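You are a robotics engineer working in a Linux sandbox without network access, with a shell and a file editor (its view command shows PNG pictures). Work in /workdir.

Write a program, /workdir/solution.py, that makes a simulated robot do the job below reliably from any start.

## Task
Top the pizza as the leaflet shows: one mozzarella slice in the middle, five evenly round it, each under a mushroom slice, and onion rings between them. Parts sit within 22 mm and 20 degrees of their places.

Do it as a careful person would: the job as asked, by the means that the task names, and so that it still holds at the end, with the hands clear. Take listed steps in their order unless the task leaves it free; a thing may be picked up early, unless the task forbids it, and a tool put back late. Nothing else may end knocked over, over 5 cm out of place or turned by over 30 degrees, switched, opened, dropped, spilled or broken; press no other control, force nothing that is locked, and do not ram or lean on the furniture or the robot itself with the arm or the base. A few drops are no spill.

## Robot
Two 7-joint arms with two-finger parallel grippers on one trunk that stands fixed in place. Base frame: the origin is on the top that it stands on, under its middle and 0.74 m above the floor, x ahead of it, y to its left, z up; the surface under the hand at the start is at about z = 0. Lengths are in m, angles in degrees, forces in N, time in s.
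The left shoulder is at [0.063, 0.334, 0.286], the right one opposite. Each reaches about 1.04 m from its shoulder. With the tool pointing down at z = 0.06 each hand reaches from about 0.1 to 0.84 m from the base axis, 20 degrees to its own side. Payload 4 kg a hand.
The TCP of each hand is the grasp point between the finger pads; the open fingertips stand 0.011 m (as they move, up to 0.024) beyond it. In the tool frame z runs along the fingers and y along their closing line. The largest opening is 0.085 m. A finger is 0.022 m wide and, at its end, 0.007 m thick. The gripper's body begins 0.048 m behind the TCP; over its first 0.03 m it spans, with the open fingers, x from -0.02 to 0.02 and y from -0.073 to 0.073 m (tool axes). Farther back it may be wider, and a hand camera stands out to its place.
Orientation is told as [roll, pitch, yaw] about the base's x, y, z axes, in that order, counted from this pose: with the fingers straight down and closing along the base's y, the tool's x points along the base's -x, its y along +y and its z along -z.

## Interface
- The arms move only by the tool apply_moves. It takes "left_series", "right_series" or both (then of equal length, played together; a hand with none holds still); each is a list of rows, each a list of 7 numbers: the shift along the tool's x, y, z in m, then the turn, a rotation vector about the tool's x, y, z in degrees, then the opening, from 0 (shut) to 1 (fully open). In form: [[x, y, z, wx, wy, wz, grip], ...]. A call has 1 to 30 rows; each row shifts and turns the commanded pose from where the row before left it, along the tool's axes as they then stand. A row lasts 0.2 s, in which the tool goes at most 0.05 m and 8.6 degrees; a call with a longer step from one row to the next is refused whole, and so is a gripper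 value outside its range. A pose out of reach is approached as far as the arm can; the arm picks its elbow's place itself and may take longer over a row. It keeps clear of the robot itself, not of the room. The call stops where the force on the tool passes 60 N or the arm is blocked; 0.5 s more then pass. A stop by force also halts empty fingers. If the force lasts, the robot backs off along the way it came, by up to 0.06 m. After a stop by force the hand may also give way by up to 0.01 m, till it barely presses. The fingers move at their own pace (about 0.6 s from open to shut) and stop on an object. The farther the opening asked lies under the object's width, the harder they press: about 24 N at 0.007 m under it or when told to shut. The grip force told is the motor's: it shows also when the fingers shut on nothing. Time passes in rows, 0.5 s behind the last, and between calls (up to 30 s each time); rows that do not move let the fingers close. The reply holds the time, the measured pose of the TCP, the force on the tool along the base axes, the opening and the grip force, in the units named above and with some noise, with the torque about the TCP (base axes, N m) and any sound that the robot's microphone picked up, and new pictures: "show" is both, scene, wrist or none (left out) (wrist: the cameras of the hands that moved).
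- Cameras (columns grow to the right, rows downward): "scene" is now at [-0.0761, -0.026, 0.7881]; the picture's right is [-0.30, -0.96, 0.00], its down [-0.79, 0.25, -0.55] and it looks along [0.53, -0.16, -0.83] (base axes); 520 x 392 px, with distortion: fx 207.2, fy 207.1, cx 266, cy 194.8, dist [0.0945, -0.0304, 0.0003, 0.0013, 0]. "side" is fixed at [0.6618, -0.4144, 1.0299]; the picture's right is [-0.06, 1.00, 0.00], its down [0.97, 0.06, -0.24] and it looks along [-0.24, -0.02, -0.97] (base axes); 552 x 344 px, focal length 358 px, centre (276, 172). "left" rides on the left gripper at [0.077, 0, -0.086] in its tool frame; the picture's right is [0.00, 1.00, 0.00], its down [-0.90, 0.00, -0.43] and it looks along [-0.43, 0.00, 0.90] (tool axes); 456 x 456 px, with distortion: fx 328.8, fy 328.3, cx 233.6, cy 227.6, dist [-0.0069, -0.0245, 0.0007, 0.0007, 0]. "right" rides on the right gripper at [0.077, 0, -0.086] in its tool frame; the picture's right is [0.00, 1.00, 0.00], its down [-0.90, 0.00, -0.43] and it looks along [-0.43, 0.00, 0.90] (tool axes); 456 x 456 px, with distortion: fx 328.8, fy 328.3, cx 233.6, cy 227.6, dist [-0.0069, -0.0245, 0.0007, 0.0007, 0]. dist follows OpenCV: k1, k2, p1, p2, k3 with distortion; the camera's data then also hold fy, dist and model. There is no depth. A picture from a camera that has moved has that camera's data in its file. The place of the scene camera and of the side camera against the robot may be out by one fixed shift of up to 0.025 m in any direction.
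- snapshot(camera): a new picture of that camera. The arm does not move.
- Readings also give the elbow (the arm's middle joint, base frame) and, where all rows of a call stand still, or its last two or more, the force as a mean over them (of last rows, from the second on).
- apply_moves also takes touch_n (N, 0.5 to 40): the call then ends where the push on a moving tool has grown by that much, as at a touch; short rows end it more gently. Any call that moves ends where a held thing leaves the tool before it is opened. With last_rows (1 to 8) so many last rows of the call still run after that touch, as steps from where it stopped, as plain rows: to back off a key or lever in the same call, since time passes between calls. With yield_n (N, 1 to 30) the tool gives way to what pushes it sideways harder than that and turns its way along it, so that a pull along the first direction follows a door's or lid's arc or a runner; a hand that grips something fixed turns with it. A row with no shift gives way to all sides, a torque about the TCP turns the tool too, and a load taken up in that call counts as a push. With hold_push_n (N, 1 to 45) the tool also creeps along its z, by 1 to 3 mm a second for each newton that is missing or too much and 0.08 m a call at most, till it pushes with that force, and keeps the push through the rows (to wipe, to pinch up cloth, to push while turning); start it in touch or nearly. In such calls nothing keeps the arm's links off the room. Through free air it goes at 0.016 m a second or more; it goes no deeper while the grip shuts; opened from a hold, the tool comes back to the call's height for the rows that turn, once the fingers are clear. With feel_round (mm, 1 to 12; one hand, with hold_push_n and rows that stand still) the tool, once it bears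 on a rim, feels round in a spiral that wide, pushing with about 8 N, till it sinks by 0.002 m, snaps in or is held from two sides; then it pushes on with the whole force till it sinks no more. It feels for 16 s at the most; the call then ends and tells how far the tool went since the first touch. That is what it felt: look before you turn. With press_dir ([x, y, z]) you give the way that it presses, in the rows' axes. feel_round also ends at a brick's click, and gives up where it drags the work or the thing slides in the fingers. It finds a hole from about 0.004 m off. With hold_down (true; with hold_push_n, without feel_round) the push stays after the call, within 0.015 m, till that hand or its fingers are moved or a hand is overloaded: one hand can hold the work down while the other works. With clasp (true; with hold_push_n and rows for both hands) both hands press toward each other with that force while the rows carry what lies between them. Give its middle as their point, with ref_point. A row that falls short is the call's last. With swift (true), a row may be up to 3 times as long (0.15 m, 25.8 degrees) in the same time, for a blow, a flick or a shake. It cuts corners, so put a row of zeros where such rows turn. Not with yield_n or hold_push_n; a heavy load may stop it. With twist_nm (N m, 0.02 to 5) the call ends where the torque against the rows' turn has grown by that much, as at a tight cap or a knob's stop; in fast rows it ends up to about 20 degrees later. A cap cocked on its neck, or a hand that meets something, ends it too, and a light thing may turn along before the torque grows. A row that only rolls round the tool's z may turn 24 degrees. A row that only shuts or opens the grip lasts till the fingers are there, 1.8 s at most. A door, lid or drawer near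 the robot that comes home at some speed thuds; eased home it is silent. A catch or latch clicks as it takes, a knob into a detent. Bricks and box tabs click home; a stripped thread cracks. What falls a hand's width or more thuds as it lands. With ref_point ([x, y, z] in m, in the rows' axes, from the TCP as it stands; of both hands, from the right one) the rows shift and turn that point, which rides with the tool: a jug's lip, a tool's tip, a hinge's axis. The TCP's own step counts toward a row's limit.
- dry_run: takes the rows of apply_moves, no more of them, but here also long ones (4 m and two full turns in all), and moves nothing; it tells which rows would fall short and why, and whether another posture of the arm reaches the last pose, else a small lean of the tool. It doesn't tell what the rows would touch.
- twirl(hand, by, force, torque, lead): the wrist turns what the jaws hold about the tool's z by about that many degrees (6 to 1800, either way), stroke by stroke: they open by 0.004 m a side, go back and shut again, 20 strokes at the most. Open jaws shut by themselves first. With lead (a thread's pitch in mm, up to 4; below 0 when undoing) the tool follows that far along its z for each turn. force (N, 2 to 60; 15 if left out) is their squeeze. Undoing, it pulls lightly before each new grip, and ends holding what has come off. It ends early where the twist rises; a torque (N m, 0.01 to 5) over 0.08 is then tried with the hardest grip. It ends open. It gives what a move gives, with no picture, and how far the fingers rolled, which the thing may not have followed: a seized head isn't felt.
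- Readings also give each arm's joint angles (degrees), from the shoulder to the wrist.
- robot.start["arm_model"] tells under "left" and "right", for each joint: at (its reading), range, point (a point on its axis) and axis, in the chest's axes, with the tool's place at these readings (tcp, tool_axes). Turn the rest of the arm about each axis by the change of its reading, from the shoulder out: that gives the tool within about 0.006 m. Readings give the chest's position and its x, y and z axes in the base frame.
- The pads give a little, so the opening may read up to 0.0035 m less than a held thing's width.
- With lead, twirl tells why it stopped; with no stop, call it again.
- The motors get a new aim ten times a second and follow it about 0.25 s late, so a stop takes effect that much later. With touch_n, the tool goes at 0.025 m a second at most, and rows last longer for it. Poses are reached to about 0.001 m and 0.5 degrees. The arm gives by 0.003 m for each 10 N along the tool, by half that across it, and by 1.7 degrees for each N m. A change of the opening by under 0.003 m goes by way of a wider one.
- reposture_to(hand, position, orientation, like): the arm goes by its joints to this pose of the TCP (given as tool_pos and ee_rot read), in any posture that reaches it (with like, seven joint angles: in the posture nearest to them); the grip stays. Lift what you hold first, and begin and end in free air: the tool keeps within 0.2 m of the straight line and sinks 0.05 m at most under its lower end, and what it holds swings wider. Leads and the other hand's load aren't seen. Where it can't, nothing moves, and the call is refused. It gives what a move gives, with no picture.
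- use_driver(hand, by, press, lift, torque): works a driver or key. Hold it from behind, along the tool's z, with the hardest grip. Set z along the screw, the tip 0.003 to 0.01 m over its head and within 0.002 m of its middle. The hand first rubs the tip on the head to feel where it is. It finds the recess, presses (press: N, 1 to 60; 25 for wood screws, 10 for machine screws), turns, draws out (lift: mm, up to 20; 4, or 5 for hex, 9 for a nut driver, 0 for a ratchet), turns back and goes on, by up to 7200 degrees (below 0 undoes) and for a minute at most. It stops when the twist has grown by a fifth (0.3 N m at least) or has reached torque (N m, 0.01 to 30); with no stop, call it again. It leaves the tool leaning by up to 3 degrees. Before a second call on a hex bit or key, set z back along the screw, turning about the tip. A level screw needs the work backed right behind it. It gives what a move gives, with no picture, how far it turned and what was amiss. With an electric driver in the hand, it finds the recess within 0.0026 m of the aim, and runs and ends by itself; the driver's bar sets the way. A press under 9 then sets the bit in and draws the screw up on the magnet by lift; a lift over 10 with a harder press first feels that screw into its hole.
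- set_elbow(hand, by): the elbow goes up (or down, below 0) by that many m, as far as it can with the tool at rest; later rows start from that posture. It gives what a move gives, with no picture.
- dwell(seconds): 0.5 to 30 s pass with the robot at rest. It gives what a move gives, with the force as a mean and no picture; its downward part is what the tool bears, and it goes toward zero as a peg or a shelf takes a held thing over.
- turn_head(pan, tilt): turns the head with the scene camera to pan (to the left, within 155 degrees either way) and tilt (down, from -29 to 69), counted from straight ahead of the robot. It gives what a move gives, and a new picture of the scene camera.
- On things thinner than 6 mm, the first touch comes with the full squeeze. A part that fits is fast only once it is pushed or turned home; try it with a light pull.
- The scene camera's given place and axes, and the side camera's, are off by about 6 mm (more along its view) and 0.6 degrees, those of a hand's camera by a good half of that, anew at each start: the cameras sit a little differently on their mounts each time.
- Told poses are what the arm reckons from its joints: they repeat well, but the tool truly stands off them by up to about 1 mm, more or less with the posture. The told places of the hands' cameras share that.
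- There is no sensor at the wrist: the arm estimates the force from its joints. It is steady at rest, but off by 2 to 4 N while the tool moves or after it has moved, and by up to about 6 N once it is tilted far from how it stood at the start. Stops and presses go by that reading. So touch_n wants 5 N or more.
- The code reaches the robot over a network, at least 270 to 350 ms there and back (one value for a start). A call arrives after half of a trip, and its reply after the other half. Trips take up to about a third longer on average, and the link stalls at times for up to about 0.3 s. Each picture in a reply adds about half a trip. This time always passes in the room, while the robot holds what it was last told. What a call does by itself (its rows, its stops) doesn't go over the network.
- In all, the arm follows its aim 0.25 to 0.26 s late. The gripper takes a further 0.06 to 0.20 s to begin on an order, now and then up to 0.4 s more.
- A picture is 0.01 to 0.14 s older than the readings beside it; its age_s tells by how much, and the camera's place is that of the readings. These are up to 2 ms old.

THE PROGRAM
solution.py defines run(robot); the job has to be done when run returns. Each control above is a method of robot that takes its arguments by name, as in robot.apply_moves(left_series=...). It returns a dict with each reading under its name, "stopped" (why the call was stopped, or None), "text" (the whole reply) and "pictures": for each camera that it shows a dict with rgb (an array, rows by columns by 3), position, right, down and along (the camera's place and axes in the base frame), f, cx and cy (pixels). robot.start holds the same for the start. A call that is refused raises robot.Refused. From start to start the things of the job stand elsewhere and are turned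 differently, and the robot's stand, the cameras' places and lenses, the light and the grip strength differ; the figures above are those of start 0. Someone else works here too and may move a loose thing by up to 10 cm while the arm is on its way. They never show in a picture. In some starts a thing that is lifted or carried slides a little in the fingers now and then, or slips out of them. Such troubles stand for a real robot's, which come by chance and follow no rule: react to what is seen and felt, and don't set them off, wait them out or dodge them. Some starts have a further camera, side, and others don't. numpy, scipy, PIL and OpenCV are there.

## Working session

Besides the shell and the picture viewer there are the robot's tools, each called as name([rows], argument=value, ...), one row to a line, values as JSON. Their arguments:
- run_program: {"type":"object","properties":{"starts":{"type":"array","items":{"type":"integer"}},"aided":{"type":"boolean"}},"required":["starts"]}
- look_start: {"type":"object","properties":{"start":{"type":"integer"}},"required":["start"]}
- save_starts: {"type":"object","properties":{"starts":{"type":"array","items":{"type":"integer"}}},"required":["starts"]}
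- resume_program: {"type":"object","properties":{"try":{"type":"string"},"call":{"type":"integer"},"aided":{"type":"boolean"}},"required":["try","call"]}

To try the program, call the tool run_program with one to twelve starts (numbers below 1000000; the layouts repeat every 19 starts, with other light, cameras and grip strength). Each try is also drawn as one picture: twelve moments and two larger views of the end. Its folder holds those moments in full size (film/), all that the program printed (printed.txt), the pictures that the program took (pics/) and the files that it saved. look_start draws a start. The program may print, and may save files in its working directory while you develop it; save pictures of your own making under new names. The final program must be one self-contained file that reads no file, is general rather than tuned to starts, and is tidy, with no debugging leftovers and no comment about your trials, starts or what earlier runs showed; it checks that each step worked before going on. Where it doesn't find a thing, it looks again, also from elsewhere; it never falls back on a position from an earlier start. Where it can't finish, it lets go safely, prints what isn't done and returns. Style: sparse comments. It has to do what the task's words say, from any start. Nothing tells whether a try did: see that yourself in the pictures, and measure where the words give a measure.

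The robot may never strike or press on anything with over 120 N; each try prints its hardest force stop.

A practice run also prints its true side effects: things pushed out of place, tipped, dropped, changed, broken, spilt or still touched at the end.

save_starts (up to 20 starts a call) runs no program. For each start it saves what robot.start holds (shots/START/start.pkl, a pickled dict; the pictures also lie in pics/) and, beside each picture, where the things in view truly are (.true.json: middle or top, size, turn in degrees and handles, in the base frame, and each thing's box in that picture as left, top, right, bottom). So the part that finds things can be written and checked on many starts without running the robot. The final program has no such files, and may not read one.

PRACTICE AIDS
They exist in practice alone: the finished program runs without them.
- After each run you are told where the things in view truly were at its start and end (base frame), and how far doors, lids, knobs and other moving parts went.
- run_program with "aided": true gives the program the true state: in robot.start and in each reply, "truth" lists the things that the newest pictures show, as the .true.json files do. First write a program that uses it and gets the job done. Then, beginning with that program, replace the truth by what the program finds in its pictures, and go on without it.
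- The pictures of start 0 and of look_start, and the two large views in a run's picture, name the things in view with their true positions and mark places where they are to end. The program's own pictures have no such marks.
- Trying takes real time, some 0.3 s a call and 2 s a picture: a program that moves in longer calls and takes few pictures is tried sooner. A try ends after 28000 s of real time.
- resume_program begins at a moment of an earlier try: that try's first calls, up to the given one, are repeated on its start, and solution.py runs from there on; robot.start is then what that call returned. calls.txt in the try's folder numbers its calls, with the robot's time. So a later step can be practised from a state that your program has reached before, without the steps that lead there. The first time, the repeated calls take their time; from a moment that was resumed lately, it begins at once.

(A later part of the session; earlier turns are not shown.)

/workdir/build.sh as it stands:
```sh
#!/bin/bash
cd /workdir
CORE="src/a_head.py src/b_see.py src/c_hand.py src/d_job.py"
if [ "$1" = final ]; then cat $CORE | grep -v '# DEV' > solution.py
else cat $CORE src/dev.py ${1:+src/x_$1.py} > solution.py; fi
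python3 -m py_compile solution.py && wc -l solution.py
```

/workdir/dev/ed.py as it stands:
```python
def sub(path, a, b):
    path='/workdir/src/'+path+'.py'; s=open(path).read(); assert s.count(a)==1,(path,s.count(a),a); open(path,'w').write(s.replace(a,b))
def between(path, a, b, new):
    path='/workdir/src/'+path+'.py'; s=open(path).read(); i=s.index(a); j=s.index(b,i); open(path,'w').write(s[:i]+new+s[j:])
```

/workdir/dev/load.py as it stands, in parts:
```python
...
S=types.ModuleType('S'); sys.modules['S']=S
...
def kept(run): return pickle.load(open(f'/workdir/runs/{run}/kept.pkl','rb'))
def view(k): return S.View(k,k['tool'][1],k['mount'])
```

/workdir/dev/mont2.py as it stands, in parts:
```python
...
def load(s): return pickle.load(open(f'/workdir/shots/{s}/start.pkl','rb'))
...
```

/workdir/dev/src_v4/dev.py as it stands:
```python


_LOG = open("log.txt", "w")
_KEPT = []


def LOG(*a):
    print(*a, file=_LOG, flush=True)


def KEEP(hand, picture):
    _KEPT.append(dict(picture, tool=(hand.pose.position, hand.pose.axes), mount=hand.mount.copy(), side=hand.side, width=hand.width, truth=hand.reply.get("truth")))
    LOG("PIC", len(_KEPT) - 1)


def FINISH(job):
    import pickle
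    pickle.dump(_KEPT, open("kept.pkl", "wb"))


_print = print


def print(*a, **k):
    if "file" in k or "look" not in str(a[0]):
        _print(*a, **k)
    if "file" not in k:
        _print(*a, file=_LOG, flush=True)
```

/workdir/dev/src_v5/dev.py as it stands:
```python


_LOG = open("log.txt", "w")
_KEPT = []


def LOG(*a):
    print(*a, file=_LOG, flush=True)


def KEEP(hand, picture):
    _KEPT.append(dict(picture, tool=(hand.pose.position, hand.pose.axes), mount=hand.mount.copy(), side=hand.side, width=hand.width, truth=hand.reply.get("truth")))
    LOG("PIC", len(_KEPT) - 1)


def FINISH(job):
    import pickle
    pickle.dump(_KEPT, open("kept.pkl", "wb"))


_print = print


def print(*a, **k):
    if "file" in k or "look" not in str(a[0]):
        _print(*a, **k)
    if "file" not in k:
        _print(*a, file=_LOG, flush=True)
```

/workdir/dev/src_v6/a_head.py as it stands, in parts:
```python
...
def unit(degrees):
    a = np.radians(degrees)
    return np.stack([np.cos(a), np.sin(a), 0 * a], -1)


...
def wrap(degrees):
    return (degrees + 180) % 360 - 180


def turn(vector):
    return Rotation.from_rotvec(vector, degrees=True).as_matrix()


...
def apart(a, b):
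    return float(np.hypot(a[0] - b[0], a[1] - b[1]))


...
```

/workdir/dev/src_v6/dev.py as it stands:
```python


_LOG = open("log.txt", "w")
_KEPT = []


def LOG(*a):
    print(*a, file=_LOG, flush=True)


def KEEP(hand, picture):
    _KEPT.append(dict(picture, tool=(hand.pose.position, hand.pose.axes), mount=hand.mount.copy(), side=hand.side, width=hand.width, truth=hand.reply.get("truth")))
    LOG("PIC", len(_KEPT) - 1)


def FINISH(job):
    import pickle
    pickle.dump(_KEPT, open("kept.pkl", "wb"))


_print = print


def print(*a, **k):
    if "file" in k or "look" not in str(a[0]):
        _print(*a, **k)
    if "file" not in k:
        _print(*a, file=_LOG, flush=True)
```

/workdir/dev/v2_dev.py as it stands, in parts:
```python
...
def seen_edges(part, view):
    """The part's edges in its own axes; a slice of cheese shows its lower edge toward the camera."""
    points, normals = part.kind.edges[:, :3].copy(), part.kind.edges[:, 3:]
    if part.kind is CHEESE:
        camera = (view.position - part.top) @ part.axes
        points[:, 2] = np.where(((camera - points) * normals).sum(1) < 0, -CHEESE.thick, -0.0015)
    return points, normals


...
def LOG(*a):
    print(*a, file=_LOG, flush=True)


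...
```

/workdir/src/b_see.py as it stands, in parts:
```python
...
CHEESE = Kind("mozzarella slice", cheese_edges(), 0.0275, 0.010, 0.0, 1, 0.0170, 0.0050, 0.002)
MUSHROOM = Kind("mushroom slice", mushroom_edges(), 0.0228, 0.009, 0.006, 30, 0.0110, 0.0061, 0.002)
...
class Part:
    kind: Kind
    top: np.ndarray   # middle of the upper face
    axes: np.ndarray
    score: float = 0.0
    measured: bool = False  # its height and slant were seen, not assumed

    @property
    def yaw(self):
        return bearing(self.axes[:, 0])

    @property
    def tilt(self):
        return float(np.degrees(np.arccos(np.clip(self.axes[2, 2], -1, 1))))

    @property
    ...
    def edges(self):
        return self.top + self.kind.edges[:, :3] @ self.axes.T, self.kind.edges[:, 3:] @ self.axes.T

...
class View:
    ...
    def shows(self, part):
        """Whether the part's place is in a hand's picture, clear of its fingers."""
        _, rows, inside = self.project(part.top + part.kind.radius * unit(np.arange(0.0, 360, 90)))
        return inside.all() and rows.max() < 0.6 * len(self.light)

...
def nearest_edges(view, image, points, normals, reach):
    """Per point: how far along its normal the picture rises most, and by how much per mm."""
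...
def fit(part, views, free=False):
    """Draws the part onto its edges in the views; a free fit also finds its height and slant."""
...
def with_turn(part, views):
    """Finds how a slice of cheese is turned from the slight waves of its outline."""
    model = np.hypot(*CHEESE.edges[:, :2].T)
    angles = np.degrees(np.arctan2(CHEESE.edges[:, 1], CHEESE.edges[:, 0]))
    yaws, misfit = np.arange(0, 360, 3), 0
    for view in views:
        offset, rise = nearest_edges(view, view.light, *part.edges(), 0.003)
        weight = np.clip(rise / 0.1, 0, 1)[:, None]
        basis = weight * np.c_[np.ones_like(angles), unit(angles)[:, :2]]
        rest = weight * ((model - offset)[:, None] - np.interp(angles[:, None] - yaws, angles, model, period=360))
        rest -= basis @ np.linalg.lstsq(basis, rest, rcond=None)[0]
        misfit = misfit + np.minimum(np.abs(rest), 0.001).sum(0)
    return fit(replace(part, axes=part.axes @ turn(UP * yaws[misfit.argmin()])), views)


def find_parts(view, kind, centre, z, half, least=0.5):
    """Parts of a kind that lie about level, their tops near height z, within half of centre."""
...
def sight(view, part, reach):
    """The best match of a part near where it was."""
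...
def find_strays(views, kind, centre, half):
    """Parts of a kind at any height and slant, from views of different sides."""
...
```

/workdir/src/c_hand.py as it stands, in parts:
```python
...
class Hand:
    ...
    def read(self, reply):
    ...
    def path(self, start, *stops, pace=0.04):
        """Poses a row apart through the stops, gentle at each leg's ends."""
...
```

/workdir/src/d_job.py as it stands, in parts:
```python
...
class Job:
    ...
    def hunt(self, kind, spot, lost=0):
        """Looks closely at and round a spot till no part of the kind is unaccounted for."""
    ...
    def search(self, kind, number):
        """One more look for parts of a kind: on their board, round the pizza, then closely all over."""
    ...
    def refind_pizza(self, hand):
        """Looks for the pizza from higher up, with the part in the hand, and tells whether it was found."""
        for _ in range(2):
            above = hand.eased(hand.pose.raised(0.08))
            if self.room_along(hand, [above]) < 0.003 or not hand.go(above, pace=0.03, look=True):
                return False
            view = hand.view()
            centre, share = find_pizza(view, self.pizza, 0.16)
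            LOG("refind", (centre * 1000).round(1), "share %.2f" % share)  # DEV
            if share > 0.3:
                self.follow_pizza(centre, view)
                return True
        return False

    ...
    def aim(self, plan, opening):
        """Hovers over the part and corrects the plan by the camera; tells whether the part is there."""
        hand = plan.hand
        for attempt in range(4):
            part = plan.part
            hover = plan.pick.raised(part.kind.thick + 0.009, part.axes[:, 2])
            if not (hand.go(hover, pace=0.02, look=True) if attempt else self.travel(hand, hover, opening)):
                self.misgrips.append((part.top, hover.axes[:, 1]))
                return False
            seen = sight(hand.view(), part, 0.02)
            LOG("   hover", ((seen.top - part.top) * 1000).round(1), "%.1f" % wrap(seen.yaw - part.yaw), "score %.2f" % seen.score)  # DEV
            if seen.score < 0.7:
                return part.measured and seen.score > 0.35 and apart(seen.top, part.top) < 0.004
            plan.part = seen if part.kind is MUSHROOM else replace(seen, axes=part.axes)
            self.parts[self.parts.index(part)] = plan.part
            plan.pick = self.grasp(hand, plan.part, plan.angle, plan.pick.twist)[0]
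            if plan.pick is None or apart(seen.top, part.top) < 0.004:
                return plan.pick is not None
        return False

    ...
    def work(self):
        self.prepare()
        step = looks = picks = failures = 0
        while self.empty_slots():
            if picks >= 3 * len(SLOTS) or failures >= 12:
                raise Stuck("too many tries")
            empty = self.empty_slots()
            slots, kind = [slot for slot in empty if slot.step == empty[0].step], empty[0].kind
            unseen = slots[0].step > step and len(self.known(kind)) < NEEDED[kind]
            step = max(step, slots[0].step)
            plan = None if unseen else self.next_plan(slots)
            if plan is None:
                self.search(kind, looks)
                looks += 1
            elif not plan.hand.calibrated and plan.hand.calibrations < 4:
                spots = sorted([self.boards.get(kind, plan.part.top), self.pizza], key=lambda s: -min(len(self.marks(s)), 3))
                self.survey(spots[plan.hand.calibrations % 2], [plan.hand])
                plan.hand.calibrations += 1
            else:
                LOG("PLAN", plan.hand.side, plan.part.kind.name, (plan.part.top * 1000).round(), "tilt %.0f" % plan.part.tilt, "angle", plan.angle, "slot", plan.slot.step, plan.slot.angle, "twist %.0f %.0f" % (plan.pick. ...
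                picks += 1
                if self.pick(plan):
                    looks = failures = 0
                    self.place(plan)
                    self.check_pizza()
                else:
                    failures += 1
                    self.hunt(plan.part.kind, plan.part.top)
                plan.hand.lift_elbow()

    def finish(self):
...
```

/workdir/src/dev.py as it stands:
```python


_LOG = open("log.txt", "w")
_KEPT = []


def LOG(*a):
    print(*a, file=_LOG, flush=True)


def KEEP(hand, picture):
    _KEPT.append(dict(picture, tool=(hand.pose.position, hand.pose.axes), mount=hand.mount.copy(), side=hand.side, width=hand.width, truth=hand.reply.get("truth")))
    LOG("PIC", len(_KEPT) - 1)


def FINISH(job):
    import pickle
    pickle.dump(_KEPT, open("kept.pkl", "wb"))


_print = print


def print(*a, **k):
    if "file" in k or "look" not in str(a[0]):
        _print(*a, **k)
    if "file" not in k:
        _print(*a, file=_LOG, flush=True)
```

```bash
cd /workdir && ./build.sh final && cmp solution.py dev/final_v2.py; for r in runs/041_*; do echo == $r; grep -a "mozz\|hover\|in hand\|PIC" $r/log.txt | cut -c1-260 | awk '/PLAN.*mushroom/ {exit} {print}' | head -75; done
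```

```text
1396 solution.py
== runs/041_start106
PIC 0
   mozzarella slice [(278, -41, 22, 2, 0.95), (337, 27, 22, 127, 0.95), (218, -108, 22, -137, 0.95), (152, -50, 22, 163, 0.95), (211, 18, 22, -63, 0.95), (271, 86, 22, 53, 0.94)]
PIC 1
PIC 2
   mozzarella slice [(341, 22, 22, 129, 0.96), (281, -45, 22, -4, 0.96), (157, -55, 22, 163, 0.95), (222, -112, 22, -135, 0.95), (216, 12, 22, -64, 0.95), (275, 79, 22, -84, 0.94)]
PIC 3
   mozzarella slice [(281, -44, 22, 2, 0.96)]
PIC 4
PIC 5
PIC 6
   mozzarella slice [(275, 79, 22, 64, 0.96), (341, 21, 22, 131, 0.96), (216, 12, 22, -67, 0.96), (282, -46, 22, 1, 0.96), (156, -55, 22, 160, 0.95), (222, -113, 22, -131, 0.95)]
PLAN right mozzarella slice [282. -46.  22.] tilt 0 angle 240 slot 1 0 twist 8 -2 lean 0.0 0.0 cost 0.1
PIC 7
   hover [-6.4  2.9 -0. ] 139.3 score 0.32
The mozzarella slice was not found as expected; looking again.
PIC 8
PIC 9
INSPECT mozzarella slice [282. -46.  22.] [(341, 21, 22, 1, 0.96), (276, -17, 22, 1, 0.96), (223, -113, 22, 0, 0.95), (216, 12, 23, 6, 0.94)]
PLAN right mozzarella slice [276. -17.  22.] tilt 0 angle 195 slot 1 0 twist -45 -47 lean 0.0 0.0 cost 0.2
PIC 10
   hover [-0.3 -0.3 -0. ] 1.2 score 0.95
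PIC 11
   in hand [ 1.4  0.8 -0.1] -134.9 score 0.82
PIC 12
   mozzarella slice [(428, -228, 20, -43, 0.95)]
PLAN right mozzarella slice [ 223. -113.   22.] tilt 0 angle 315 slot 2 72 twist -53 62 lean 0.0 0.0 cost 1.5
PIC 13
   hover [-0.2 -1.1 -0.1] -0.7 score 0.95
PIC 14
   in hand [ 0.4 -1.1 -0. ] 11.6 score 0.53
PIC 15
   mozzarella slice [(395, -163, 20, -47, 0.94), (428, -227, 20, -44, 0.94)]
PLAN right mozzarella slice [216.  12.  22.] tilt 0 angle 180 slot 2 144 twist 69 -63 lean 0.0 0.0 cost 1.7
PIC 16
   hover [-0.3  0.6  0. ] 0.5 score 0.91
PIC 17
   in hand [ 0.8  0.8 -0.1] 24.2 score 0.82
PIC 18
   mozzarella slice [(428, -228, 20, -45, 0.95), (394, -164, 20, -45, 0.95), (355, -240, 20, 111, 0.95)]
PLAN right mozzarella slice [341.  21.  22.] tilt 0 angle 165 slot 2 288 twist 66 -70 lean 0.0 0.0 cost 1.8
PIC 19
   hover [ 0.5  0.4 -0.1] 1.3 score 0.95
PIC 20
   in hand [ 1.2  0.4 -0. ] 10.5 score 0.69
PIC 21
   mozzarella slice [(494, -266, 20, -45, 0.96), (428, -228, 20, -40, 0.95), (395, -164, 20, -45, 0.95), (355, -240, 20, 110, 0.95)]
PLAN right mozzarella slice [156. -55.  22.] tilt 0 angle 150 slot 2 216 twist 59 -80 lean 0.0 0.0 cost 1.8
PIC 22
   hover [ 0.3 -0.6 -0.1] -1.6 score 0.95
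PIC 23
   in hand [ 0.4  1.1 -0. ] 10.4 score 0.61
PIC 24
   mozzarella slice [(494, -266, 20, -44, 0.96), (428, -228, 20, -44, 0.95), (395, -164, 20, -46, 0.95), (355, -240, 20, 111, 0.95), (416, -304, 20, -48, 0.94)]
PLAN right mozzarella slice [275.  79.  22.] tilt 0 angle 240 slot 2 0 twist 61 -6 lean 0.0 0.0 cost 3.5
PIC 25
   hover [ 0.2  0.2 -0.1] 5.1 score 0.95
PIC 26
   in hand [ 1.   0.1 -0. ] -72.4 score 0.70
PIC 27
   mozzarella slice [(483, -179, 20, -44, 0.96), (395, -164, 20, -46, 0.95), (428, -227, 20, -43, 0.94), (495, -266, 20, -45, 0.94), (355, -240, 20, 111, 0.93), (416, -304, 20, -50, 0.92)]
PIC 28
   mozzarella slice []
PIC 29
   hover [-0.8  0.3  0. ] -0.7 score 0.94
PIC 30
   in hand [ 0.   0.9 -0. ] -0.0 score 0.94
PIC 31
   mozzarella slice [(483, -179, 20, -44, 0.96), (395, -164, 20, -47, 0.95), (428, -228, 20, -44, 0.95), (355, -240, 20, 113, 0.95), (495, -266, 20, -46, 0.94), (416, -304, 20, -49, 0.93)]
PIC 32
   hover [0.1 0.2 0. ] -0.1 score 0.94
PIC 33
PIC 34
   mozzarella slice [(415, -304, 20, -48, 0.96), (355, -241, 20, 112, 0.95), (428, -228, 20, -42, 0.95), (394, -164, 20, -43, 0.95), (482, -179, 20, -42, 0.95), (494, -266, 20, -44, 0.91)]
PIC 35
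PIC 36
== runs/041_start124
PIC 0
   mozzarella slice [(251, -5, 22, -5, 0.96), (312, 60, 22, 127, 0.96), (126, -10, 22, 162, 0.96), (189, -70, 22, -138, 0.96), (187, 55, 22, -65, 0.96), (249, 119, 22, -88, 0.95)]
PIC 1
PIC 2
   mozzarella slice [(252, -7, 22, -5, 0.96), (314, 58, 22, 127, 0.96), (127, -12, 22, 162, 0.96), (191, -72, 22, -138, 0.96), (189, 53, 22, -72, 0.96), (250, 117, 22, -85, 0.95)]
PIC 3
   mozzarella slice []
PLAN left mozzarella slice [189.  53.  22.] tilt 0 angle 180 slot 1 0 twist -6 11 lean 0.0 0.0 cost 0.2
PIC 4
   hover [ 0.8  1.3 -0. ] 1.7 score 0.95
PIC 5
   in hand [ 1.6  0.6 -0.1] -140.8 score 0.78
PIC 6
   mozzarella slice [(396, -177, 20, -44, 0.95), (252, -8, 22, 2, 0.95)]
PLAN left mozzarella slice [250. 117.  22.] tilt 0 angle 195 slot 2 72 twist -21 25 lean 0.0 0.0 cost 0.5
PIC 7
   hover [ 1.   1.2 -0. ] -3.5 score 0.91
PIC 8
   in hand [ 0.8  0.6 -0.1] 66.0 score 0.76
PIC 9
   mozzarella slice [(252, -8, 22, 1, 0.95), (396, -177, 20, -43, 0.95), (364, -109, 20, 103, 0.95)]
PLAN left mozzarella slice [191. -72.  22.] tilt 0 angle 210 slot 2 0 twist -36 34 lean 0.0 0.0 cost 1.9
PIC 10
   hover [0. 0. 0.] 3.8 score 0.95
PIC 11
   in hand [ 0.8  0.6 -0. ] -130.5 score 0.74
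PIC 12
   mozzarella slice [(450, -124, 20, -44, 0.96), (364, -109, 20, 103, 0.95), (396, -176, 20, -43, 0.95), (252, -8, 22, -3, 0.68)]
PLAN left mozzarella slice [252.  -8.  22.] tilt 0 angle 150 slot 2 216 twist 28 -15 lean 0.0 0.0 cost 2.0
PIC 13
   hover [ 0.9  1.6 -0. ] 0.8 score 0.96
PIC 14
   in hand [ 1.4  0.5 -0. ] 13.4 score 0.65
PIC 15
   mozzarella slice [(386, -251, 20, -45, 0.96), (396, -176, 20, -38, 0.95), (450, -124, 20, -49, 0.95), (364, -109, 20, 104, 0.95)]
PLAN left mozzarella slice [314.  58.  22.] tilt 0 angle 105 slot 2 144 twist 100 -57 lean 0.0 0.0 cost 2.2
PIC 16
   hover [ 0.9 -0.2 -0. ] 3.2 score 0.94
PIC 17
   in hand [ 3.2 -0.4 -0. ] 153.3 score 0.82
PIC 18
   mozzarella slice [(326, -186, 20, -36, 0.96), (386, -251, 20, -46, 0.96), (396, -177, 20, -44, 0.96), (363, -109, 20, 103, 0.95), (450, -124, 20, -46, 0.95)]
PIC 19
PIC 20
PIC 21
   mozzarella slice [(452, -123, 20, -41, 0.96), (365, -107, 20, 107, 0.95), (326, -185, 20, -44, 0.94), (398, -175, 20, -45, 0.94), (387, -250, 20, -48, 0.93)]
PLAN right mozzarella slice [127. -12.  22.] tilt 0 angle 135 slot 2 288 twist 38 -108 lean 0.0 0.0 cost 3.9
PIC 22
   hover [1.2 0.8 0. ] -9.5 score 0.93
PIC 23
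   in hand [-0.3 -0.1 -0. ] -9.0 score 0.90
PIC 24
   mozzarella slice [(466, -212, 20, -48, 0.96), (327, -185, 20, -45, 0.96), (387, -250, 20, -49, 0.96), (397, -176, 20, -37, 0.95), (365, -107, 20, 109, 0.95), (452, -123, 20, -41, 0.95)]
PIC 25
   mozzarella slice [(466, -212, 20, -48, 0.95)]
PIC 26
   hover [-1.   0.1  0.1] 1.0 score 0.91
PIC 27
   in hand [-0.1 -0.  -0. ] 0.0 score 0.88
PIC 28
   mozzarella slice [(452, -123, 20, -39, 0.96), (466, -212, 20, -48, 0.95), (365, -107, 20, 109, 0.95), (397, -175, 20, -42, 0.94), (387, -250, 20, -48, 0.93), (326, -184, 20, -37, 0.91)]
PIC 29
   hover [-1.   0.7  0.1] -0.3 score 0.92
PIC 30
   in hand [ 0.3 -0.2  0. ] -0.4 score 0.89
PIC 31
   mozzarella slice [(452, -123, 20, -38, 0.96), (364, -107, 20, 101, 0.95), (397, -175, 20, -46, 0.95), (466, -212, 20, -56, 0.94), (387, -250, 20, -48, 0.94), (326, -184, 20, -37, 0.93)]
PIC 32
   hover [-0.3 -0.4  0.1] -0.0 score 0.91
PIC 33
   in hand [ 0.4  0.2 -0. ] 0.0 score 0.85
PIC 34
   mozzarella slice [(451, -123, 20, -47, 0.95), (364, -107, 20, 106, 0.95), (397, -175, 20, -45, 0.94), (466, -212, 20, -57, 0.92), (386, -250, 20, -51, 0.87)]
PIC 35
   hover [-0.2 -1.3  0.1] 0.3 score 0.90
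== runs/041_start133
PIC 0
   mozzarella slice [(332, -166, 22, -1, 0.95), (396, -104, 22, 125, 0.95), (267, -228, 22, -141, 0.95), (206, -165, 22, 157, 0.95), (271, -103, 22, -66, 0.94), (336, -40, 22, 61, 0.94)]
PIC 1
PIC 2
   mozzarella slice [(332, -161, 22, -1, 0.95), (268, -223, 22, -141, 0.95), (397, -99, 22, 125, 0.95), (207, -160, 22, 158, 0.95), (271, -98, 22, -73, 0.94), (336, -35, 22, 59, 0.94)]
PIC 3
   mozzarella slice [(335, -155, 22, -10, 0.79)]
PIC 4
PIC 5
PIC 6
   mozzarella slice [(398, -98, 22, 132, 0.96), (337, -35, 22, 60, 0.96), (272, -98, 22, -69, 0.96), (208, -161, 22, 151, 0.96), (334, -161, 22, -3, 0.96), (270, -224, 22, -137, 0.95)]
PLAN right mozzarella slice [ 334. -161.   22.] tilt 0 angle 225 slot 1 0 twist 9 -0 lean 0.0 0.0 cost 0.1
PIC 7
   hover [0.4 0.  0. ] 9.1 score 0.82
PIC 8
   in hand [ 0.6  0.8 -0.1] 83.6 score 0.78
PIC 9
   mozzarella slice [(488, -329, 20, -46, 0.94)]
PLAN right mozzarella slice [337. -35.  22.] tilt 0 angle 195 slot 2 144 twist 28 -27 lean 0.0 0.0 cost 0.6
PIC 10
   hover [-0.1 -0.6 -0.1] 2.4 score 0.95
PIC 11
   in hand [ 1.8  0.3 -0.1] -132.7 score 0.68
PIC 12
   mozzarella slice [(488, -329, 20, -46, 0.96), (415, -349, 20, -43, 0.95)]
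PLAN right mozzarella slice [272. -98.  22.] tilt 0 angle 270 slot 2 0 twist -27 39 lean 0.0 0.0 cost 0.8
PIC 13
   hover [-1.  -0.6 -0. ] -2.9 score 0.95
PIC 14
   in hand [ 1.9  1.3 -0. ] 151.8 score 0.45
PIC 15
   mozzarella slice [(541, -281, 20, -47, 0.96), (488, -329, 20, -45, 0.93), (415, -349, 20, -42, 0.92)]
PLAN right mozzarella slice [398. -98.  22.] tilt 0 angle 150 slot 2 288 twist 67 -70 lean 0.0 0.0 cost 1.8
PIC 16
   hover [ 0.3 -0.7 -0.1] -1.9 score 0.95
PIC 17
   in hand [ 0.8 -0.1  0. ] 0.5 score 0.88
PIC 18
   mozzarella slice [(556, -370, 20, -47, 0.96), (488, -329, 20, -43, 0.96), (415, -349, 20, -40, 0.95), (541, -282, 20, -51, 0.95)]
PLAN right mozzarella slice [ 270. -224.   22.] tilt 0 angle 345 slot 2 72 twist 1 111 lean 1.5 1.5 cost 2.2
PIC 19
   hover [-0.7 -1.  -0. ] -2.1 score 0.95
PIC 20
   in hand [-3.4  1.1  0.1] 48.2 score 0.39
PIC 21
   mozzarella slice [(541, -281, 20, -45, 0.95), (454, -271, 20, -48, 0.95), (488, -328, 20, -45, 0.95), (556, -370, 20, -46, 0.94), (415, -349, 20, -43, 0.92)]
PLAN right mozzarella slice [ 208. -161.   22.] tilt 0 angle 75 slot 2 216 twist -3 -139 lean 3.3 3.3 cost 3.4
PIC 22
   hover [-0.8 -0.9 -0. ] 3.1 score 0.95
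PIC 23
   in hand [-0.3 -0.   0. ] 5.3 score 0.67
PIC 24
   mozzarella slice [(415, -349, 20, -40, 0.96), (488, -329, 20, -48, 0.96), (477, -410, 20, -41, 0.96), (556, -370, 20, -46, 0.95), (453, -271, 20, -47, 0.95), (541, -282, 20, -49, 0.95)]
PIC 25
   mozzarella slice [(556, -370, 20, -46, 0.96)]
PIC 26
   hover [-1.4  0.2  0. ] 0.4 score 0.94
PIC 27
   in hand [0.1 0.5 0. ] -0.1 score 0.87
PIC 28
   mozzarella slice [(541, -282, 20, -47, 0.96), (454, -271, 20, -48, 0.95), (488, -329, 20, -47, 0.95), (556, -370, 20, -49, 0.95), (416, -349, 20, -42, 0.95), (477, -410, 20, -42, 0.93)]
PIC 29
   hover [-0.   0.1  0. ] 0.2 score 0.94
PIC 30
   in hand [0.2 0.1 0. ] 0.2 score 0.89
PIC 31
   mozzarella slice [(488, -329, 20, -47, 0.96), (541, -282, 20, -49, 0.95), (556, -370, 20, -53, 0.95), (415, -349, 20, -40, 0.95), (477, -410, 20, -43, 0.95), (454, -271, 20, -45, 0.94)]
PIC 32
   hover [0.3 0.7 0. ] 0.7 score 0.94
PIC 33
   in hand [ 0.1 -0.5  0. ] -0.0 score 0.89
PIC 34
   mozzarella slice [(488, -329, 20, -44, 0.96), (415, -349, 20, -40, 0.96), (541, -282, 20, -47, 0.95), (556, -370, 20, -47, 0.95), (477, -410, 20, -43, 0.95)]
PIC 35
   hover [-0.7 -0.   0. ] -0.6 score 0.94
```

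```bash
cd /workdir && cat dev/load.py; ls runs/*/kept.pkl | wc -l; cat > /tmp/yaw.py <<'E'
import sys,glob,os; sys.path.insert(0,'/workdir/dev')
from load import *
import pickle
rows=[]
for r in sorted(glob.glob('/workdir/runs/0[34]*/kept.pkl'))+sorted(glob.glob('/workdir/runs/01[2-8]*/kept.pkl')):
    K=pickle.load(open(r,'rb'))
    for i,k in enumerate(K):
        T=k.get('truth')
        if not T: continue
        T=T if isinstance(T,list) else T['things']
        if not np.any(k['mount']): continue
        v=S.View(k,k['tool'][1],k['mount']); tcp=k['tool'][0]
        for t in T:
            if 'mozz' not in t['name'] or t.get('tilt',0)>3: continue
            top=np.array(t['centre'])+[0,0,.005]
            if abs(top[2]-.022)>.001: continue
            hover=S.apart(top,tcp)<.012 and k['width']>.058 and tcp[2]<.08
            p=S.Part(S.CHEESE,top,S.turn(S.UP*(t['yaw']+150)))
            if not hover and (tcp[2]<.15 or not v.shows(p)): continue
            p=S.fit(p,[v])
            if p.score<.7: continue
            q=S.with_turn(p,[v])
            rows.append((hover,abs(S.wrap(q.yaw-t['yaw'])),q.score,r.split('/')[-2],i))
for h in (True,False):
    e=np.array([r[1] for r in rows if r[0]==h]); print('hover' if h else 'far',len(e),'bad',(e>25).sum(),'>12',(e>12).sum(),'p95 %.1f'%np.percentile(e,95))
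print([r[1:] for r in rows if r[0] and r[1]>12])
E
time python3 /tmp/yaw.py
```

```text
import sys,pickle,numpy as np,cv2,types
S=types.ModuleType('S'); sys.modules['S']=S
exec(''.join(open(f'/workdir/src/{n}.py').read() for n in ('a_head','b_see','c_hand','d_job')),S.__dict__)
S.LOG=lambda *a:None; S.KEEP=lambda *a:None
def kept(run): return pickle.load(open(f'/workdir/runs/{run}/kept.pkl','rb'))
def view(k): return S.View(k,k['tool'][1],k['mount'])
45
hover 247 bad 43 >12 43 p95 156.8
far 126 bad 3 >12 19 p95 14.8
[(153.50571182389825, 0.8478718996047974, '030_start24', 7), (160.58333259218705, 0.9132187962532043, '030_start25', 23), (163.61321906457363, 0.792176365852356, '030_start27', 19), (143.30894728260387, 0.9027077555656433, '030_start28', 7), (154.84470572867588, 0.8751885294914246, '030_start30', 7), (150.52058238669207, 0.8733922839164734, '030_start30', 13), (162.51568019048403, 0.8281328678131104, '033_start118', 10), (166.6925342460665, 0.8142602443695068, '038_start118', 7), (158.69836874917092, 0.7420173287391663, '038_start23', 7), (155.66622334757596, 0.8648216128349304, '038_start9', 7), (155.9947119546159, 0.8497220277786255, '041_start106', 25), (139.4187936989776, 0.9110019207000732, '041_start124', 10), (147.8060929161785, 0.8748911619186401, '041_start124', 16), (143.0274367893449, 0.7821904420852661, '041_start133', 13), (135.64832396032045, 0.7425819039344788, '041_start133', 22), (152.67753010879335, 0.9167230129241943, '012_start0', 13), (149.83438183941814, 0.9504767656326294, '012_start0', 22), (165.5910754279738, 0.8022555112838745, '012_start1', 19), (154.67743635971993, 0.9048726558685303, '012_start3', 7), (135.27706102223374, 0.8115879893302917, '012_start4', 7), (163.6678455705611, 0.829982340335846, '012_start5', 7), (138.7983748125917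, 0.9018931984901428, '012_start7', 25), (152.24086478813376, 0.904339075088501, '012_start8', 21), (146.51175242376814, 0.8765254020690918, '013_start1', 4), (158.56851732973524, 0.8323795795440674, '013_start1', 13), (159.43211671345625, 0.8893265128135681, '013_start10', 10), (156.90559172127547, 0.8756592869758606, '014_start9', 7), (140.527212470221, 0.8750880360603333, '015_start15', 24), (155.1090344598847, 0.8555483818054199, '017_start14', 7), (155.2034977858046, 0.9097321033477783, '017_start17', 4), (163.9028348260747, 0.8052763342857361, '017_start17', 24), (157.9681106886689, 0.8508438467979431, '017_start18', 30), (145.81361019374594, 0.8890094757080078, '017_start19', 7), (134.39731370066818, 0.7749913334846497, '017_start19', 33), (141.61238442217666, 0.8421080112457275, '017_start20', 57), (156.58776342401643, 0.7871227264404297, '017_start22', 10), (142.7220475104868, 0.828909158706665, '017_start22', 24), (152.03617632375557, 0.8410719633102417, '018_start20', 4), (162.5674664529593, 0.7532336711883545, '018_start20', 27), (131.9414575826952, 0.8405964374542236, '018_start23', 7), (140.1878011218887, 0.8514482378959656, '018_start23', 21), (140.31463811138474, 0.9117981791496277, '018_start32', 7), (142.6827789601574, 0.9271437525749207, '018_start32', 13)]
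real	0m23.367s
user	0m37.597s
sys	0m2.124s
```

```bash
cd /workdir && cat > /tmp/yaw2.py <<'E'
import sys,glob,os; sys.path.insert(0,'/workdir/dev')
from load import *
import pickle
rng=np.random.default_rng(0)
data=[]
ang=np.degrees(np.arctan2(S.CHEESE.edges[:,1],S.CHEESE.edges[:,0])); model=np.hypot(*S.CHEESE.edges[:,:2].T)
for r in sorted(glob.glob('/workdir/runs/0[34]*/kept.pkl'))+sorted(glob.glob('/workdir/runs/01[2-8]*/kept.pkl')):
    K=pickle.load(open(r,'rb'))
    for i,k in enumerate(K):
        T=k.get('truth')
        if not T: continue
        T=T if isinstance(T,list) else T['things']
        v=S.View(k,k['tool'][1],k['mount']); tcp=k['tool'][0]
        for t in T:
            if 'mozz' not in t['name'] or t.get('tilt',0)>3: continue
            top=np.array(t['centre'])+[0,0,.005]
            if abs(top[2]-.022)>.001: continue
            hover=S.apart(top,tcp)<.012 and k['width']>.058 and tcp[2]<.08
            p=S.Part(S.CHEESE,top,S.turn(S.UP*t['yaw']))
            if not hover and (tcp[2]<.1 or not v.shows(p)): continue
            f=[q for q in S.find_parts(v,S.CHEESE,top,top[2],0.02) if S.apart(q.top,top)<.012]
            if not f or f[0].score<.7: continue
            p0=S.fit(S.replace(f[0],axes=np.eye(3)),[v])
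            off,rise=S.nearest_edges(v,v.light,*p0.edges(),0.003)
            data.append(dict(hover=hover,off=off,rise=rise,cam=(v.position-p0.top)@p0.axes,true=S.wrap(t['yaw']-p0.yaw),got=S.wrap(f[0].yaw-t['yaw']),run=r.split('/')[-2],i=i))
pickle.dump((data,ang,model),open('/tmp/yawdata.pkl','wb'))
for h in (True,False):
    e=np.abs([d['got'] for d in data if d['hover']==h]); print(h,len(e),(e>25).sum(),(e>12).sum())
E
time python3 /tmp/yaw2.py
cat > /tmp/yaw3.py <<'E'
import pickle,numpy as np
data,ang,model=pickle.load(open('/tmp/yawdata.pkl','rb'))
wrap=lambda d:(d+180)%360-180; c=lambda a:np.cos(np.radians(a)); s=lambda a:np.sin(np.radians(a))
# true outline harmonics and the view-dependent bias
A=[];b=[]
for d in data:
    if d['hover']: continue
    w=np.clip(d['rise']/.1,0,1); r=(model-d['off'])*1000; a=ang-d['true']
    B=w[:,None]*np.c_[np.ones(72),c(ang),s(ang)]; P=np.eye(72)-B@np.linalg.pinv(B)
    az=np.degrees(np.arctan2(d['cam'][1],d['cam'][0])); sl=np.hypot(*d['cam'][:2])/d['cam'][2]
    X=np.column_stack([f(k*a) for k in range(2,10) for f in (c,s)]+[sl*c(k*(ang-az)) for k in (2,3,4)])
    A.append(P@(w[:,None]*X)); b.append(P@(w*r))
x=np.linalg.lstsq(np.vstack(A),np.concatenate(b),rcond=None)[0]
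for k in range(2,10): print(k,'amp %.2f phase %.0f'%(np.hypot(*x[2*k-4:2*k-2]),np.degrees(np.arctan2(-x[2*k-3],x[2*k-4]))))
print('view',x[16:].round(2))
def est(d,extra):
    w=np.clip(d['rise']/.1,0,1)[:,None]; az=np.degrees(np.arctan2(d['cam'][1],d['cam'][0])); yaws=np.arange(0,360,3)
    B=w*np.column_stack([np.ones(72),c(ang),s(ang)]+extra(ang-az))
    rest=w*((model-d['off'])[:,None]-np.interp(ang[:,None]-yaws,ang,model,period=360)); rest-=B@np.linalg.lstsq(B,rest,rcond=None)[0]
    return abs(wrap(yaws[np.minimum(np.abs(rest),.001).sum(0).argmin()]-d['true']))
for name,ex in [('none',lambda a:[]),('abs',lambda a:[np.abs(c(a))]),('cos2',lambda a:[c(2*a)]),('cos2,3',lambda a:[c(2*a),c(3*a)]),('cos2,3,4',lambda a:[c(2*a),c(3*a),c(4*a)]),('full2',lambda a:[c(2*a),s(2*a)])]:
    for h in (True,False):
        e=np.array([est(d,ex) for d in data if d['hover']==h]); print(name,h,len(e),'bad',(e>25).sum(),'>12',(e>12).sum())
E
python3 /tmp/yaw3.py
```

```text
True 260 56 57
False 936 14 105
2 amp 0.91 phase 90
3 amp 0.02 phase 67
4 amp 0.01 phase -91
5 amp 0.48 phase 57
6 amp 0.00 phase -176
7 amp 0.00 phase -41
8 amp 0.00 phase 132
9 amp 0.00 phase -18
view [ 0.15 -0.09 -0.07]
none True 260 bad 55 >12 55
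none False 936 bad 10 >12 10
abs True 260 bad 17 >12 17
abs False 936 bad 22 >12 22
cos2 True 260 bad 58 >12 58
cos2 False 936 bad 133 >12 133
cos2,3 True 260 bad 63 >12 63
cos2,3 False 936 bad 126 >12 126
cos2,3,4 True 260 bad 58 >12 58
cos2,3,4 False 936 bad 139 >12 139
full2 True 260 bad 198 >12 198
full2 False 936 bad 726 >12 726
real	1m4.348s
user	1m59.827s
sys	0m1.641s
```

```bash
cd /workdir && cat > /tmp/yaw4.py <<'E'
import pickle,numpy as np
data,ang,model=pickle.load(open('/tmp/yawdata.pkl','rb'))
wrap=lambda d:(d+180)%360-180; c=lambda a:np.cos(np.radians(a)); s=lambda a:np.sin(np.radians(a))
yaws=np.arange(0,360,3); M=np.interp(ang[:,None]-yaws,ang,model,period=360)
def est(d,cut,cap,side):
    az=np.degrees(np.arctan2(d['cam'][1],d['cam'][0])); sl=np.hypot(*d['cam'][:2])/d['cam'][2]; face=sl*c(ang-az)
    w=(np.clip(d['rise']/.1,0,1)*(face<cut))[:,None]
    B=w*np.column_stack([np.ones(72),c(ang),s(ang)]+[np.maximum(face,0)]*side)
    rest=w*((model-d['off'])[:,None]-M); rest-=B@np.linalg.lstsq(B,rest,rcond=None)[0]
    return abs(wrap(yaws[np.minimum(np.abs(rest),cap).sum(0).argmin()]-d['true']))
for cut in (9,.3,.2,.1,.03):
  for cap in (.001,.0004):
   for side in (0,1):
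    print(cut,cap,side,[(int((e>25).sum()),int((e>12).sum())) for e in (np.array([est(d,cut,cap,side) for d in data if d['hover']==h]) for h in (True,False))])
bad=[d for d in data if not d['hover'] and est(d,9,.001,0)>25]
import cv2
im=np.full((900,1200,3),255,np.uint8)
for k,d in enumerate(bad[:12]):
    az=np.degrees(np.arctan2(d['cam'][1],d['cam'][0])); a=wrap(ang-az); o=np.argsort(a); x0,y0=k%3*400+200,k//3*220+110
    res=(model-d['off']-np.interp(ang-d['true'],ang,model,period=360))*1000
    for i in o: cv2.circle(im,(int(x0+a[i]),int(y0-30*res[i])),3,(0,0,int(255*(d['rise'][i]<.1))),-1)
    cv2.line(im,(x0-180,y0),(x0+180,y0),(200,200,200)); cv2.putText(im,'%s %d sl %.2f z %.2f'%(d['run'],d['i'],np.hypot(*d['cam'][:2])/d['cam'][2],d['cam'][2]),(x0-180,y0-90),0,.5,(0,0,0))
cv2.imwrite('/tmp/res.png',im)
E
python3 /tmp/yaw4.py
```

```text
9 0.001 0 [(55, 55), (10, 10)]
9 0.001 1 [(17, 17), (22, 22)]
9 0.0004 0 [(49, 49), (11, 13)]
9 0.0004 1 [(21, 21), (19, 19)]
0.3 0.001 0 [(0, 0), (6, 6)]
0.3 0.001 1 [(0, 0), (15, 15)]
0.3 0.0004 0 [(0, 0), (8, 8)]
0.3 0.0004 1 [(0, 0), (18, 18)]
0.2 0.001 0 [(0, 0), (10, 10)]
0.2 0.001 1 [(0, 0), (18, 18)]
0.2 0.0004 0 [(0, 0), (11, 11)]
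0.2 0.0004 1 [(0, 0), (21, 21)]
0.1 0.001 0 [(0, 0), (11, 11)]
0.1 0.001 1 [(1, 1), (21, 21)]
0.1 0.0004 0 [(0, 0), (15, 16)]
0.1 0.0004 1 [(1, 1), (26, 27)]
0.03 0.001 0 [(1, 1), (24, 24)]
0.03 0.001 1 [(1, 1), (29, 29)]
0.03 0.0004 0 [(1, 1), (31, 31)]
0.03 0.0004 1 [(2, 2), (35, 35)]
```

View /tmp/res.png

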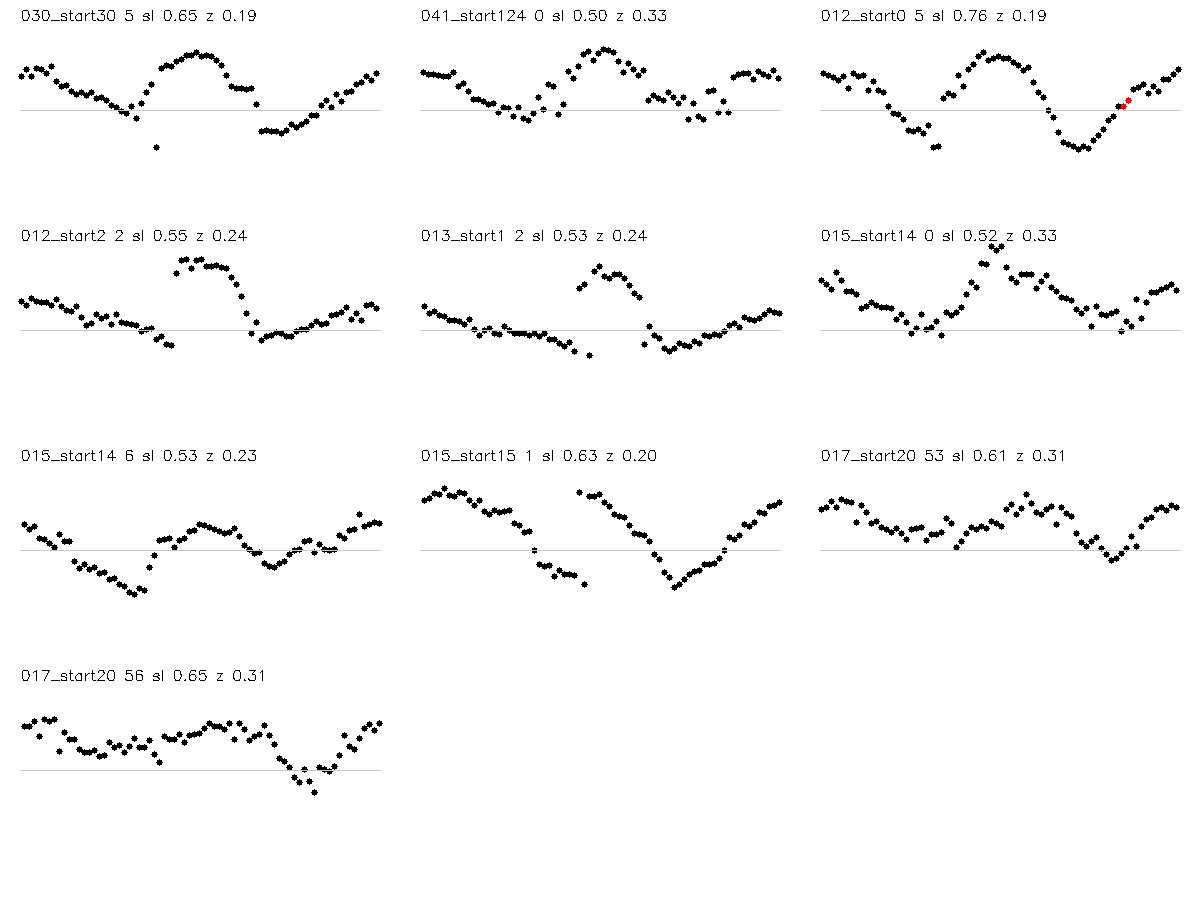

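```bash
cd /workdir && cp -r src dev/src_v7 && python3 - <<'E'
import sys; sys.path.insert(0,'dev')
from ed import *
sub('b_see','''    """Finds how a slice of cheese is turned from the slight waves of its outline."""
''','''    """Finds how a slice of cheese is turned from the slight waves of its outline, where its side does not show."""
''')
sub('b_see','''        weight = np.clip(rise / 0.1, 0, 1)[:, None]
        basis''','''        camera = (view.position - part.top) @ part.axes
        weight = (np.clip(rise / 0.1, 0, 1) * (unit(angles) @ camera < 0.3 * camera[2]))[:, None]
        basis''')
sub('d_job','''            seen = sight(hand.view(), part, 0.02)
            LOG("   hover"''','''            view = hand.view()
            seen = sight(view, part, 0.02)
            LOG("   hover"''')
sub('d_job','''            plan.part = seen if part.kind is MUSHROOM else''','''            if part.kind is CHEESE and not part.measured and abs(wrap(with_turn(seen, [view]).yaw - part.yaw)) > 40:
                LOG("   TURN DIFFERS")  # DEV
                return False
            plan.part = seen if part.kind is MUSHROOM else''')
E
python3 /tmp/yaw2.py; cat > /tmp/yaw5.py <<'E'
import sys,glob,os; sys.path.insert(0,'/workdir/dev')
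from load import *
import pickle,re
n=bad=0
for r in sorted(glob.glob('/workdir/runs/0[34]*/kept.pkl'))+sorted(glob.glob('/workdir/runs/01[4-8]*/kept.pkl')):
    K=pickle.load(open(r,'rb')); L=open(r.replace('kept.pkl','log.txt')).read().splitlines(); pics=[]
    for l in L:
        if l.startswith('PIC'): pics.append(int(l.split()[1]))
        if l.startswith('INSPECT mozz'):
            spot=np.array(list(map(float,re.search(r'\[(.*?)\]',l).group(1).split())))/1000
            ks=[K[i] for i in pics[-2:]]; T=ks[1].get('truth')
            if not T: continue
            T=T if isinstance(T,list) else T['things']
            for p in S.find_strays([view(k) for k in ks],S.CHEESE,spot,.09):
                t=[t for t in T if 'mozz' in t['name'] and S.apart(t['centre'],p.top)<.008]
                if p.score>.68 and t:
                    e=abs(S.wrap(p.yaw-t[0]['yaw'])); n+=1; bad+=e>25
                    if e>15: print(r.split('/')[-2],pics[-2:],'%.0f score %.2f tilt %.0f'%(e,p.score,p.tilt))
print(n,bad)
E
python3 /tmp/yaw5.py
```

```text
True 260 5 12
False 936 10 99
014_start12 [17, 18] 70 score 0.94 tilt 9
015_start15 [5, 6] 144 score 0.95 tilt 15
015_start15 [5, 6] 149 score 0.89 tilt 23
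015_start15 [15, 16] 61 score 0.85 tilt 23
017_start14 [11, 12] 145 score 0.94 tilt 5
017_start14 [11, 12] 157 score 0.72 tilt 58
017_start14 [27, 28] 156 score 0.92 tilt 3
017_start14 [27, 28] 60 score 0.90 tilt 7
017_start17 [18, 19] 63 score 0.89 tilt 10
017_start17 [25, 26] 73 score 0.81 tilt 10
017_start17 [25, 26] 155 score 0.70 tilt 8
017_start17 [29, 30] 151 score 0.90 tilt 4
017_start17 [29, 30] 152 score 0.78 tilt 4
017_start17 [29, 30] 62 score 0.74 tilt 12
017_start17 [29, 30] 69 score 0.72 tilt 15
017_start18 [24, 25] 156 score 0.88 tilt 4
017_start19 [11, 12] 152 score 0.94 tilt 4
017_start19 [20, 21] 149 score 0.90 tilt 19
017_start19 [34, 35] 147 score 0.91 tilt 6
017_start19 [34, 35] 73 score 0.90 tilt 10
017_start20 [30, 31] 148 score 0.92 tilt 5
017_start20 [30, 31] 143 score 0.90 tilt 5
017_start20 [33, 34] 147 score 0.78 tilt 8
017_start22 [8, 9] 149 score 0.94 tilt 5
017_start22 [21, 22] 151 score 0.93 tilt 1
018_start20 [22, 23] 153 score 0.92 tilt 4
120 26
```

```bash
cd /workdir && cat > /tmp/yaw6.py <<'E'
import sys,glob,os; sys.path.insert(0,'/workdir/dev')
from load import *
import pickle
rng=np.random.default_rng(0); rows=[]
for r in sorted(glob.glob('/workdir/runs/0[34]*/kept.pkl'))+sorted(glob.glob('/workdir/runs/01[2-8]*/kept.pkl')):
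    K=pickle.load(open(r,'rb'))
    for i,k in enumerate(K):
        T=k.get('truth')
        if not T: continue
        T=T if isinstance(T,list) else T['things']
        tcp=k['tool'][0]
        for t in T:
            if 'mozz' not in t['name'] or t.get('tilt',0)>3: continue
            top=np.array(t['centre'])+[0,0,.005]
            if not (S.apart(top,tcp)<.012 and k['width']>.058 and tcp[2]<.08): continue
            v=view(k)
            for d in (0,150,-150,65):
                p=S.sight(v,S.Part(S.CHEESE,top+[*rng.normal(0,.0008,2),0],S.turn(S.UP*(t['yaw']+d))),0.02)
                if p.score<.7: continue
                q=S.with_turn(p,[v]); q2=S.with_turn(q,[v])
                rows.append((d,abs(S.wrap(q.yaw-t['yaw'])),abs(S.wrap(q2.yaw-t['yaw'])),p.score,q.score,r.split('/')[-2],i))
for d in (0,150,-150,65):
    e=np.array([r[1:3] for r in rows if r[0]==d]); print(d,len(e),'bad',(e>40).sum(0),'>12',(e>12).sum(0),'p95',np.percentile(e,95,axis=0).round(1))
for r in rows:
    if r[1]>40: print(r[0],np.round(r[1:5],2),*r[5:])
E
python3 /tmp/yaw6.py
```

```text
0 278 bad [2 1] >12 [9 7] p95 [9.8 9.4]
150 275 bad [1 0] >12 [10  9] p95 [10.4  9.8]
-150 277 bad [1 1] >12 [8 5] p95 [9.7 9.5]
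65 275 bad [0 0] >12 [8 8] p95 [9.9 9.9]
0 [155.27   2.17   0.87   0.69] 017_start18 27
150 [158.99   2.11   0.79   0.7 ] 017_start18 27
-150 [155.88   2.14   0.71   0.69] 017_start18 27
0 [47.2  13.48  0.73  0.63] 017_start20 7
```

```bash
cd /workdir && python3 - <<'E'
import sys; sys.path.insert(0,'dev')
from ed import *
sub('d_job','''            if part.kind is CHEESE and not part.measured and abs(wrap(with_turn(seen, [view]).yaw - part.yaw)) > 40:
                LOG("   TURN DIFFERS")  # DEV
                return False
''','''            turned = with_turn(seen, [view]) if part.kind is CHEESE and not part.reread else seen
            if turned.score > seen.score and abs(wrap(turned.yaw - part.yaw)) > 40:
                LOG("   TURN DIFFERS %.0f %.0f %.2f" % (part.yaw, turned.yaw, turned.score))  # DEV
                self.parts[self.parts.index(part)] = replace(turned, reread=True)
                return False
''')
sub('d_job','''                    failures += 1
                    self.hunt(plan.part.kind, plan.part.top)
''','''                    failures += 1
                    if plan.part in self.parts:
                        self.hunt(plan.part.kind, plan.part.top)
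''')
sub('b_see','''    measured: bool = False  # its height and slant were seen, not assumed
''','''    measured: bool = False  # its height and slant were seen, not assumed
    reread: bool = False    # its turn was corrected from close by
''')
E
python3 - <<'E'
exec(open('/tmp/yaw6.py').read().split("for d in (0,150,-150,65):\n    e=")[0])
for d in (0,150,-150,65):
    R=[r for r in rows if r[0]==d]; print(d,len(R),'score rises',sum(r[4]>r[3] for r in R),'wrong and rises',sum(r[4]>r[3] and r[1]>40 for r in R))
E
sed -n '/def aim/,/def grip/p' src/d_job.py
```

```text
0 278 score rises 205 wrong and rises 0
150 275 score rises 252 wrong and rises 0
-150 277 score rises 255 wrong and rises 0
65 275 score rises 228 wrong and rises 0
    def aim(self, plan, opening):
        """Hovers over the part and corrects the plan by the camera; tells whether the part is there."""
        hand = plan.hand
        for attempt in range(4):
            part = plan.part
            hover = plan.pick.raised(part.kind.thick + 0.009, part.axes[:, 2])
            if not (hand.go(hover, pace=0.02, look=True) if attempt else self.travel(hand, hover, opening)):
                self.misgrips.append((part.top, hover.axes[:, 1]))
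                return False
            view = hand.view()
            seen = sight(view, part, 0.02)
            LOG("   hover", ((seen.top - part.top) * 1000).round(1), "%.1f" % wrap(seen.yaw - part.yaw), "score %.2f" % seen.score)  # DEV
            if seen.score < 0.7:
                return part.measured and seen.score > 0.35 and apart(seen.top, part.top) < 0.004
            turned = with_turn(seen, [view]) if part.kind is CHEESE and not part.reread else seen
            if turned.score > seen.score and abs(wrap(turned.yaw - part.yaw)) > 40:
                LOG("   TURN DIFFERS %.0f %.0f %.2f" % (part.yaw, turned.yaw, turned.score))  # DEV
                self.parts[self.parts.index(part)] = replace(turned, reread=True)
                return False
            plan.part = seen if part.kind is MUSHROOM else replace(seen, axes=part.axes)
            self.parts[self.parts.index(part)] = plan.part
            plan.pick = self.grasp(hand, plan.part, plan.angle, plan.pick.twist)[0]
            if plan.pick is None or apart(seen.top, part.top) < 0.004:
                return plan.pick is not None
        return False

    def grip(self, hand, kind, width):
```

```bash
cd /workdir && python3 - <<'E'
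import sys; sys.path.insert(0,'dev')
from ed import *
between('d_job','''            turned = with_turn(seen, [view]) if''','''            plan.part = seen if part.kind is MUSHROOM''','''            if part.kind is CHEESE and not part.reread:
                turned = with_turn(seen, [view])
                if turned.score > 0.72 and abs(wrap(turned.yaw - part.yaw)) > 40:
                    LOG("   TURN DIFFERS %.0f %.0f %.2f" % (part.yaw, turned.yaw, turned.score))  # DEV
                    self.parts[self.parts.index(part)] = replace(turned, reread=True)
                    return False
''')
exec(open('/tmp/yaw6.py').read().split("for d in (0,150,-150,65):\n    e=")[0])
for d in (0,150,-150,65):
    R=[r for r in rows if r[0]==d]; print(d,len(R),'accepted',sum(r[4]>.72 for r in R),'wrong and accepted',sum(r[4]>.72 and r[1]>40 for r in R))
E
./build.sh
```

```text
0 278 accepted 274 wrong and accepted 0
150 275 accepted 274 wrong and accepted 0
-150 277 accepted 275 wrong and accepted 0
65 275 accepted 274 wrong and accepted 0
1455 solution.py
```

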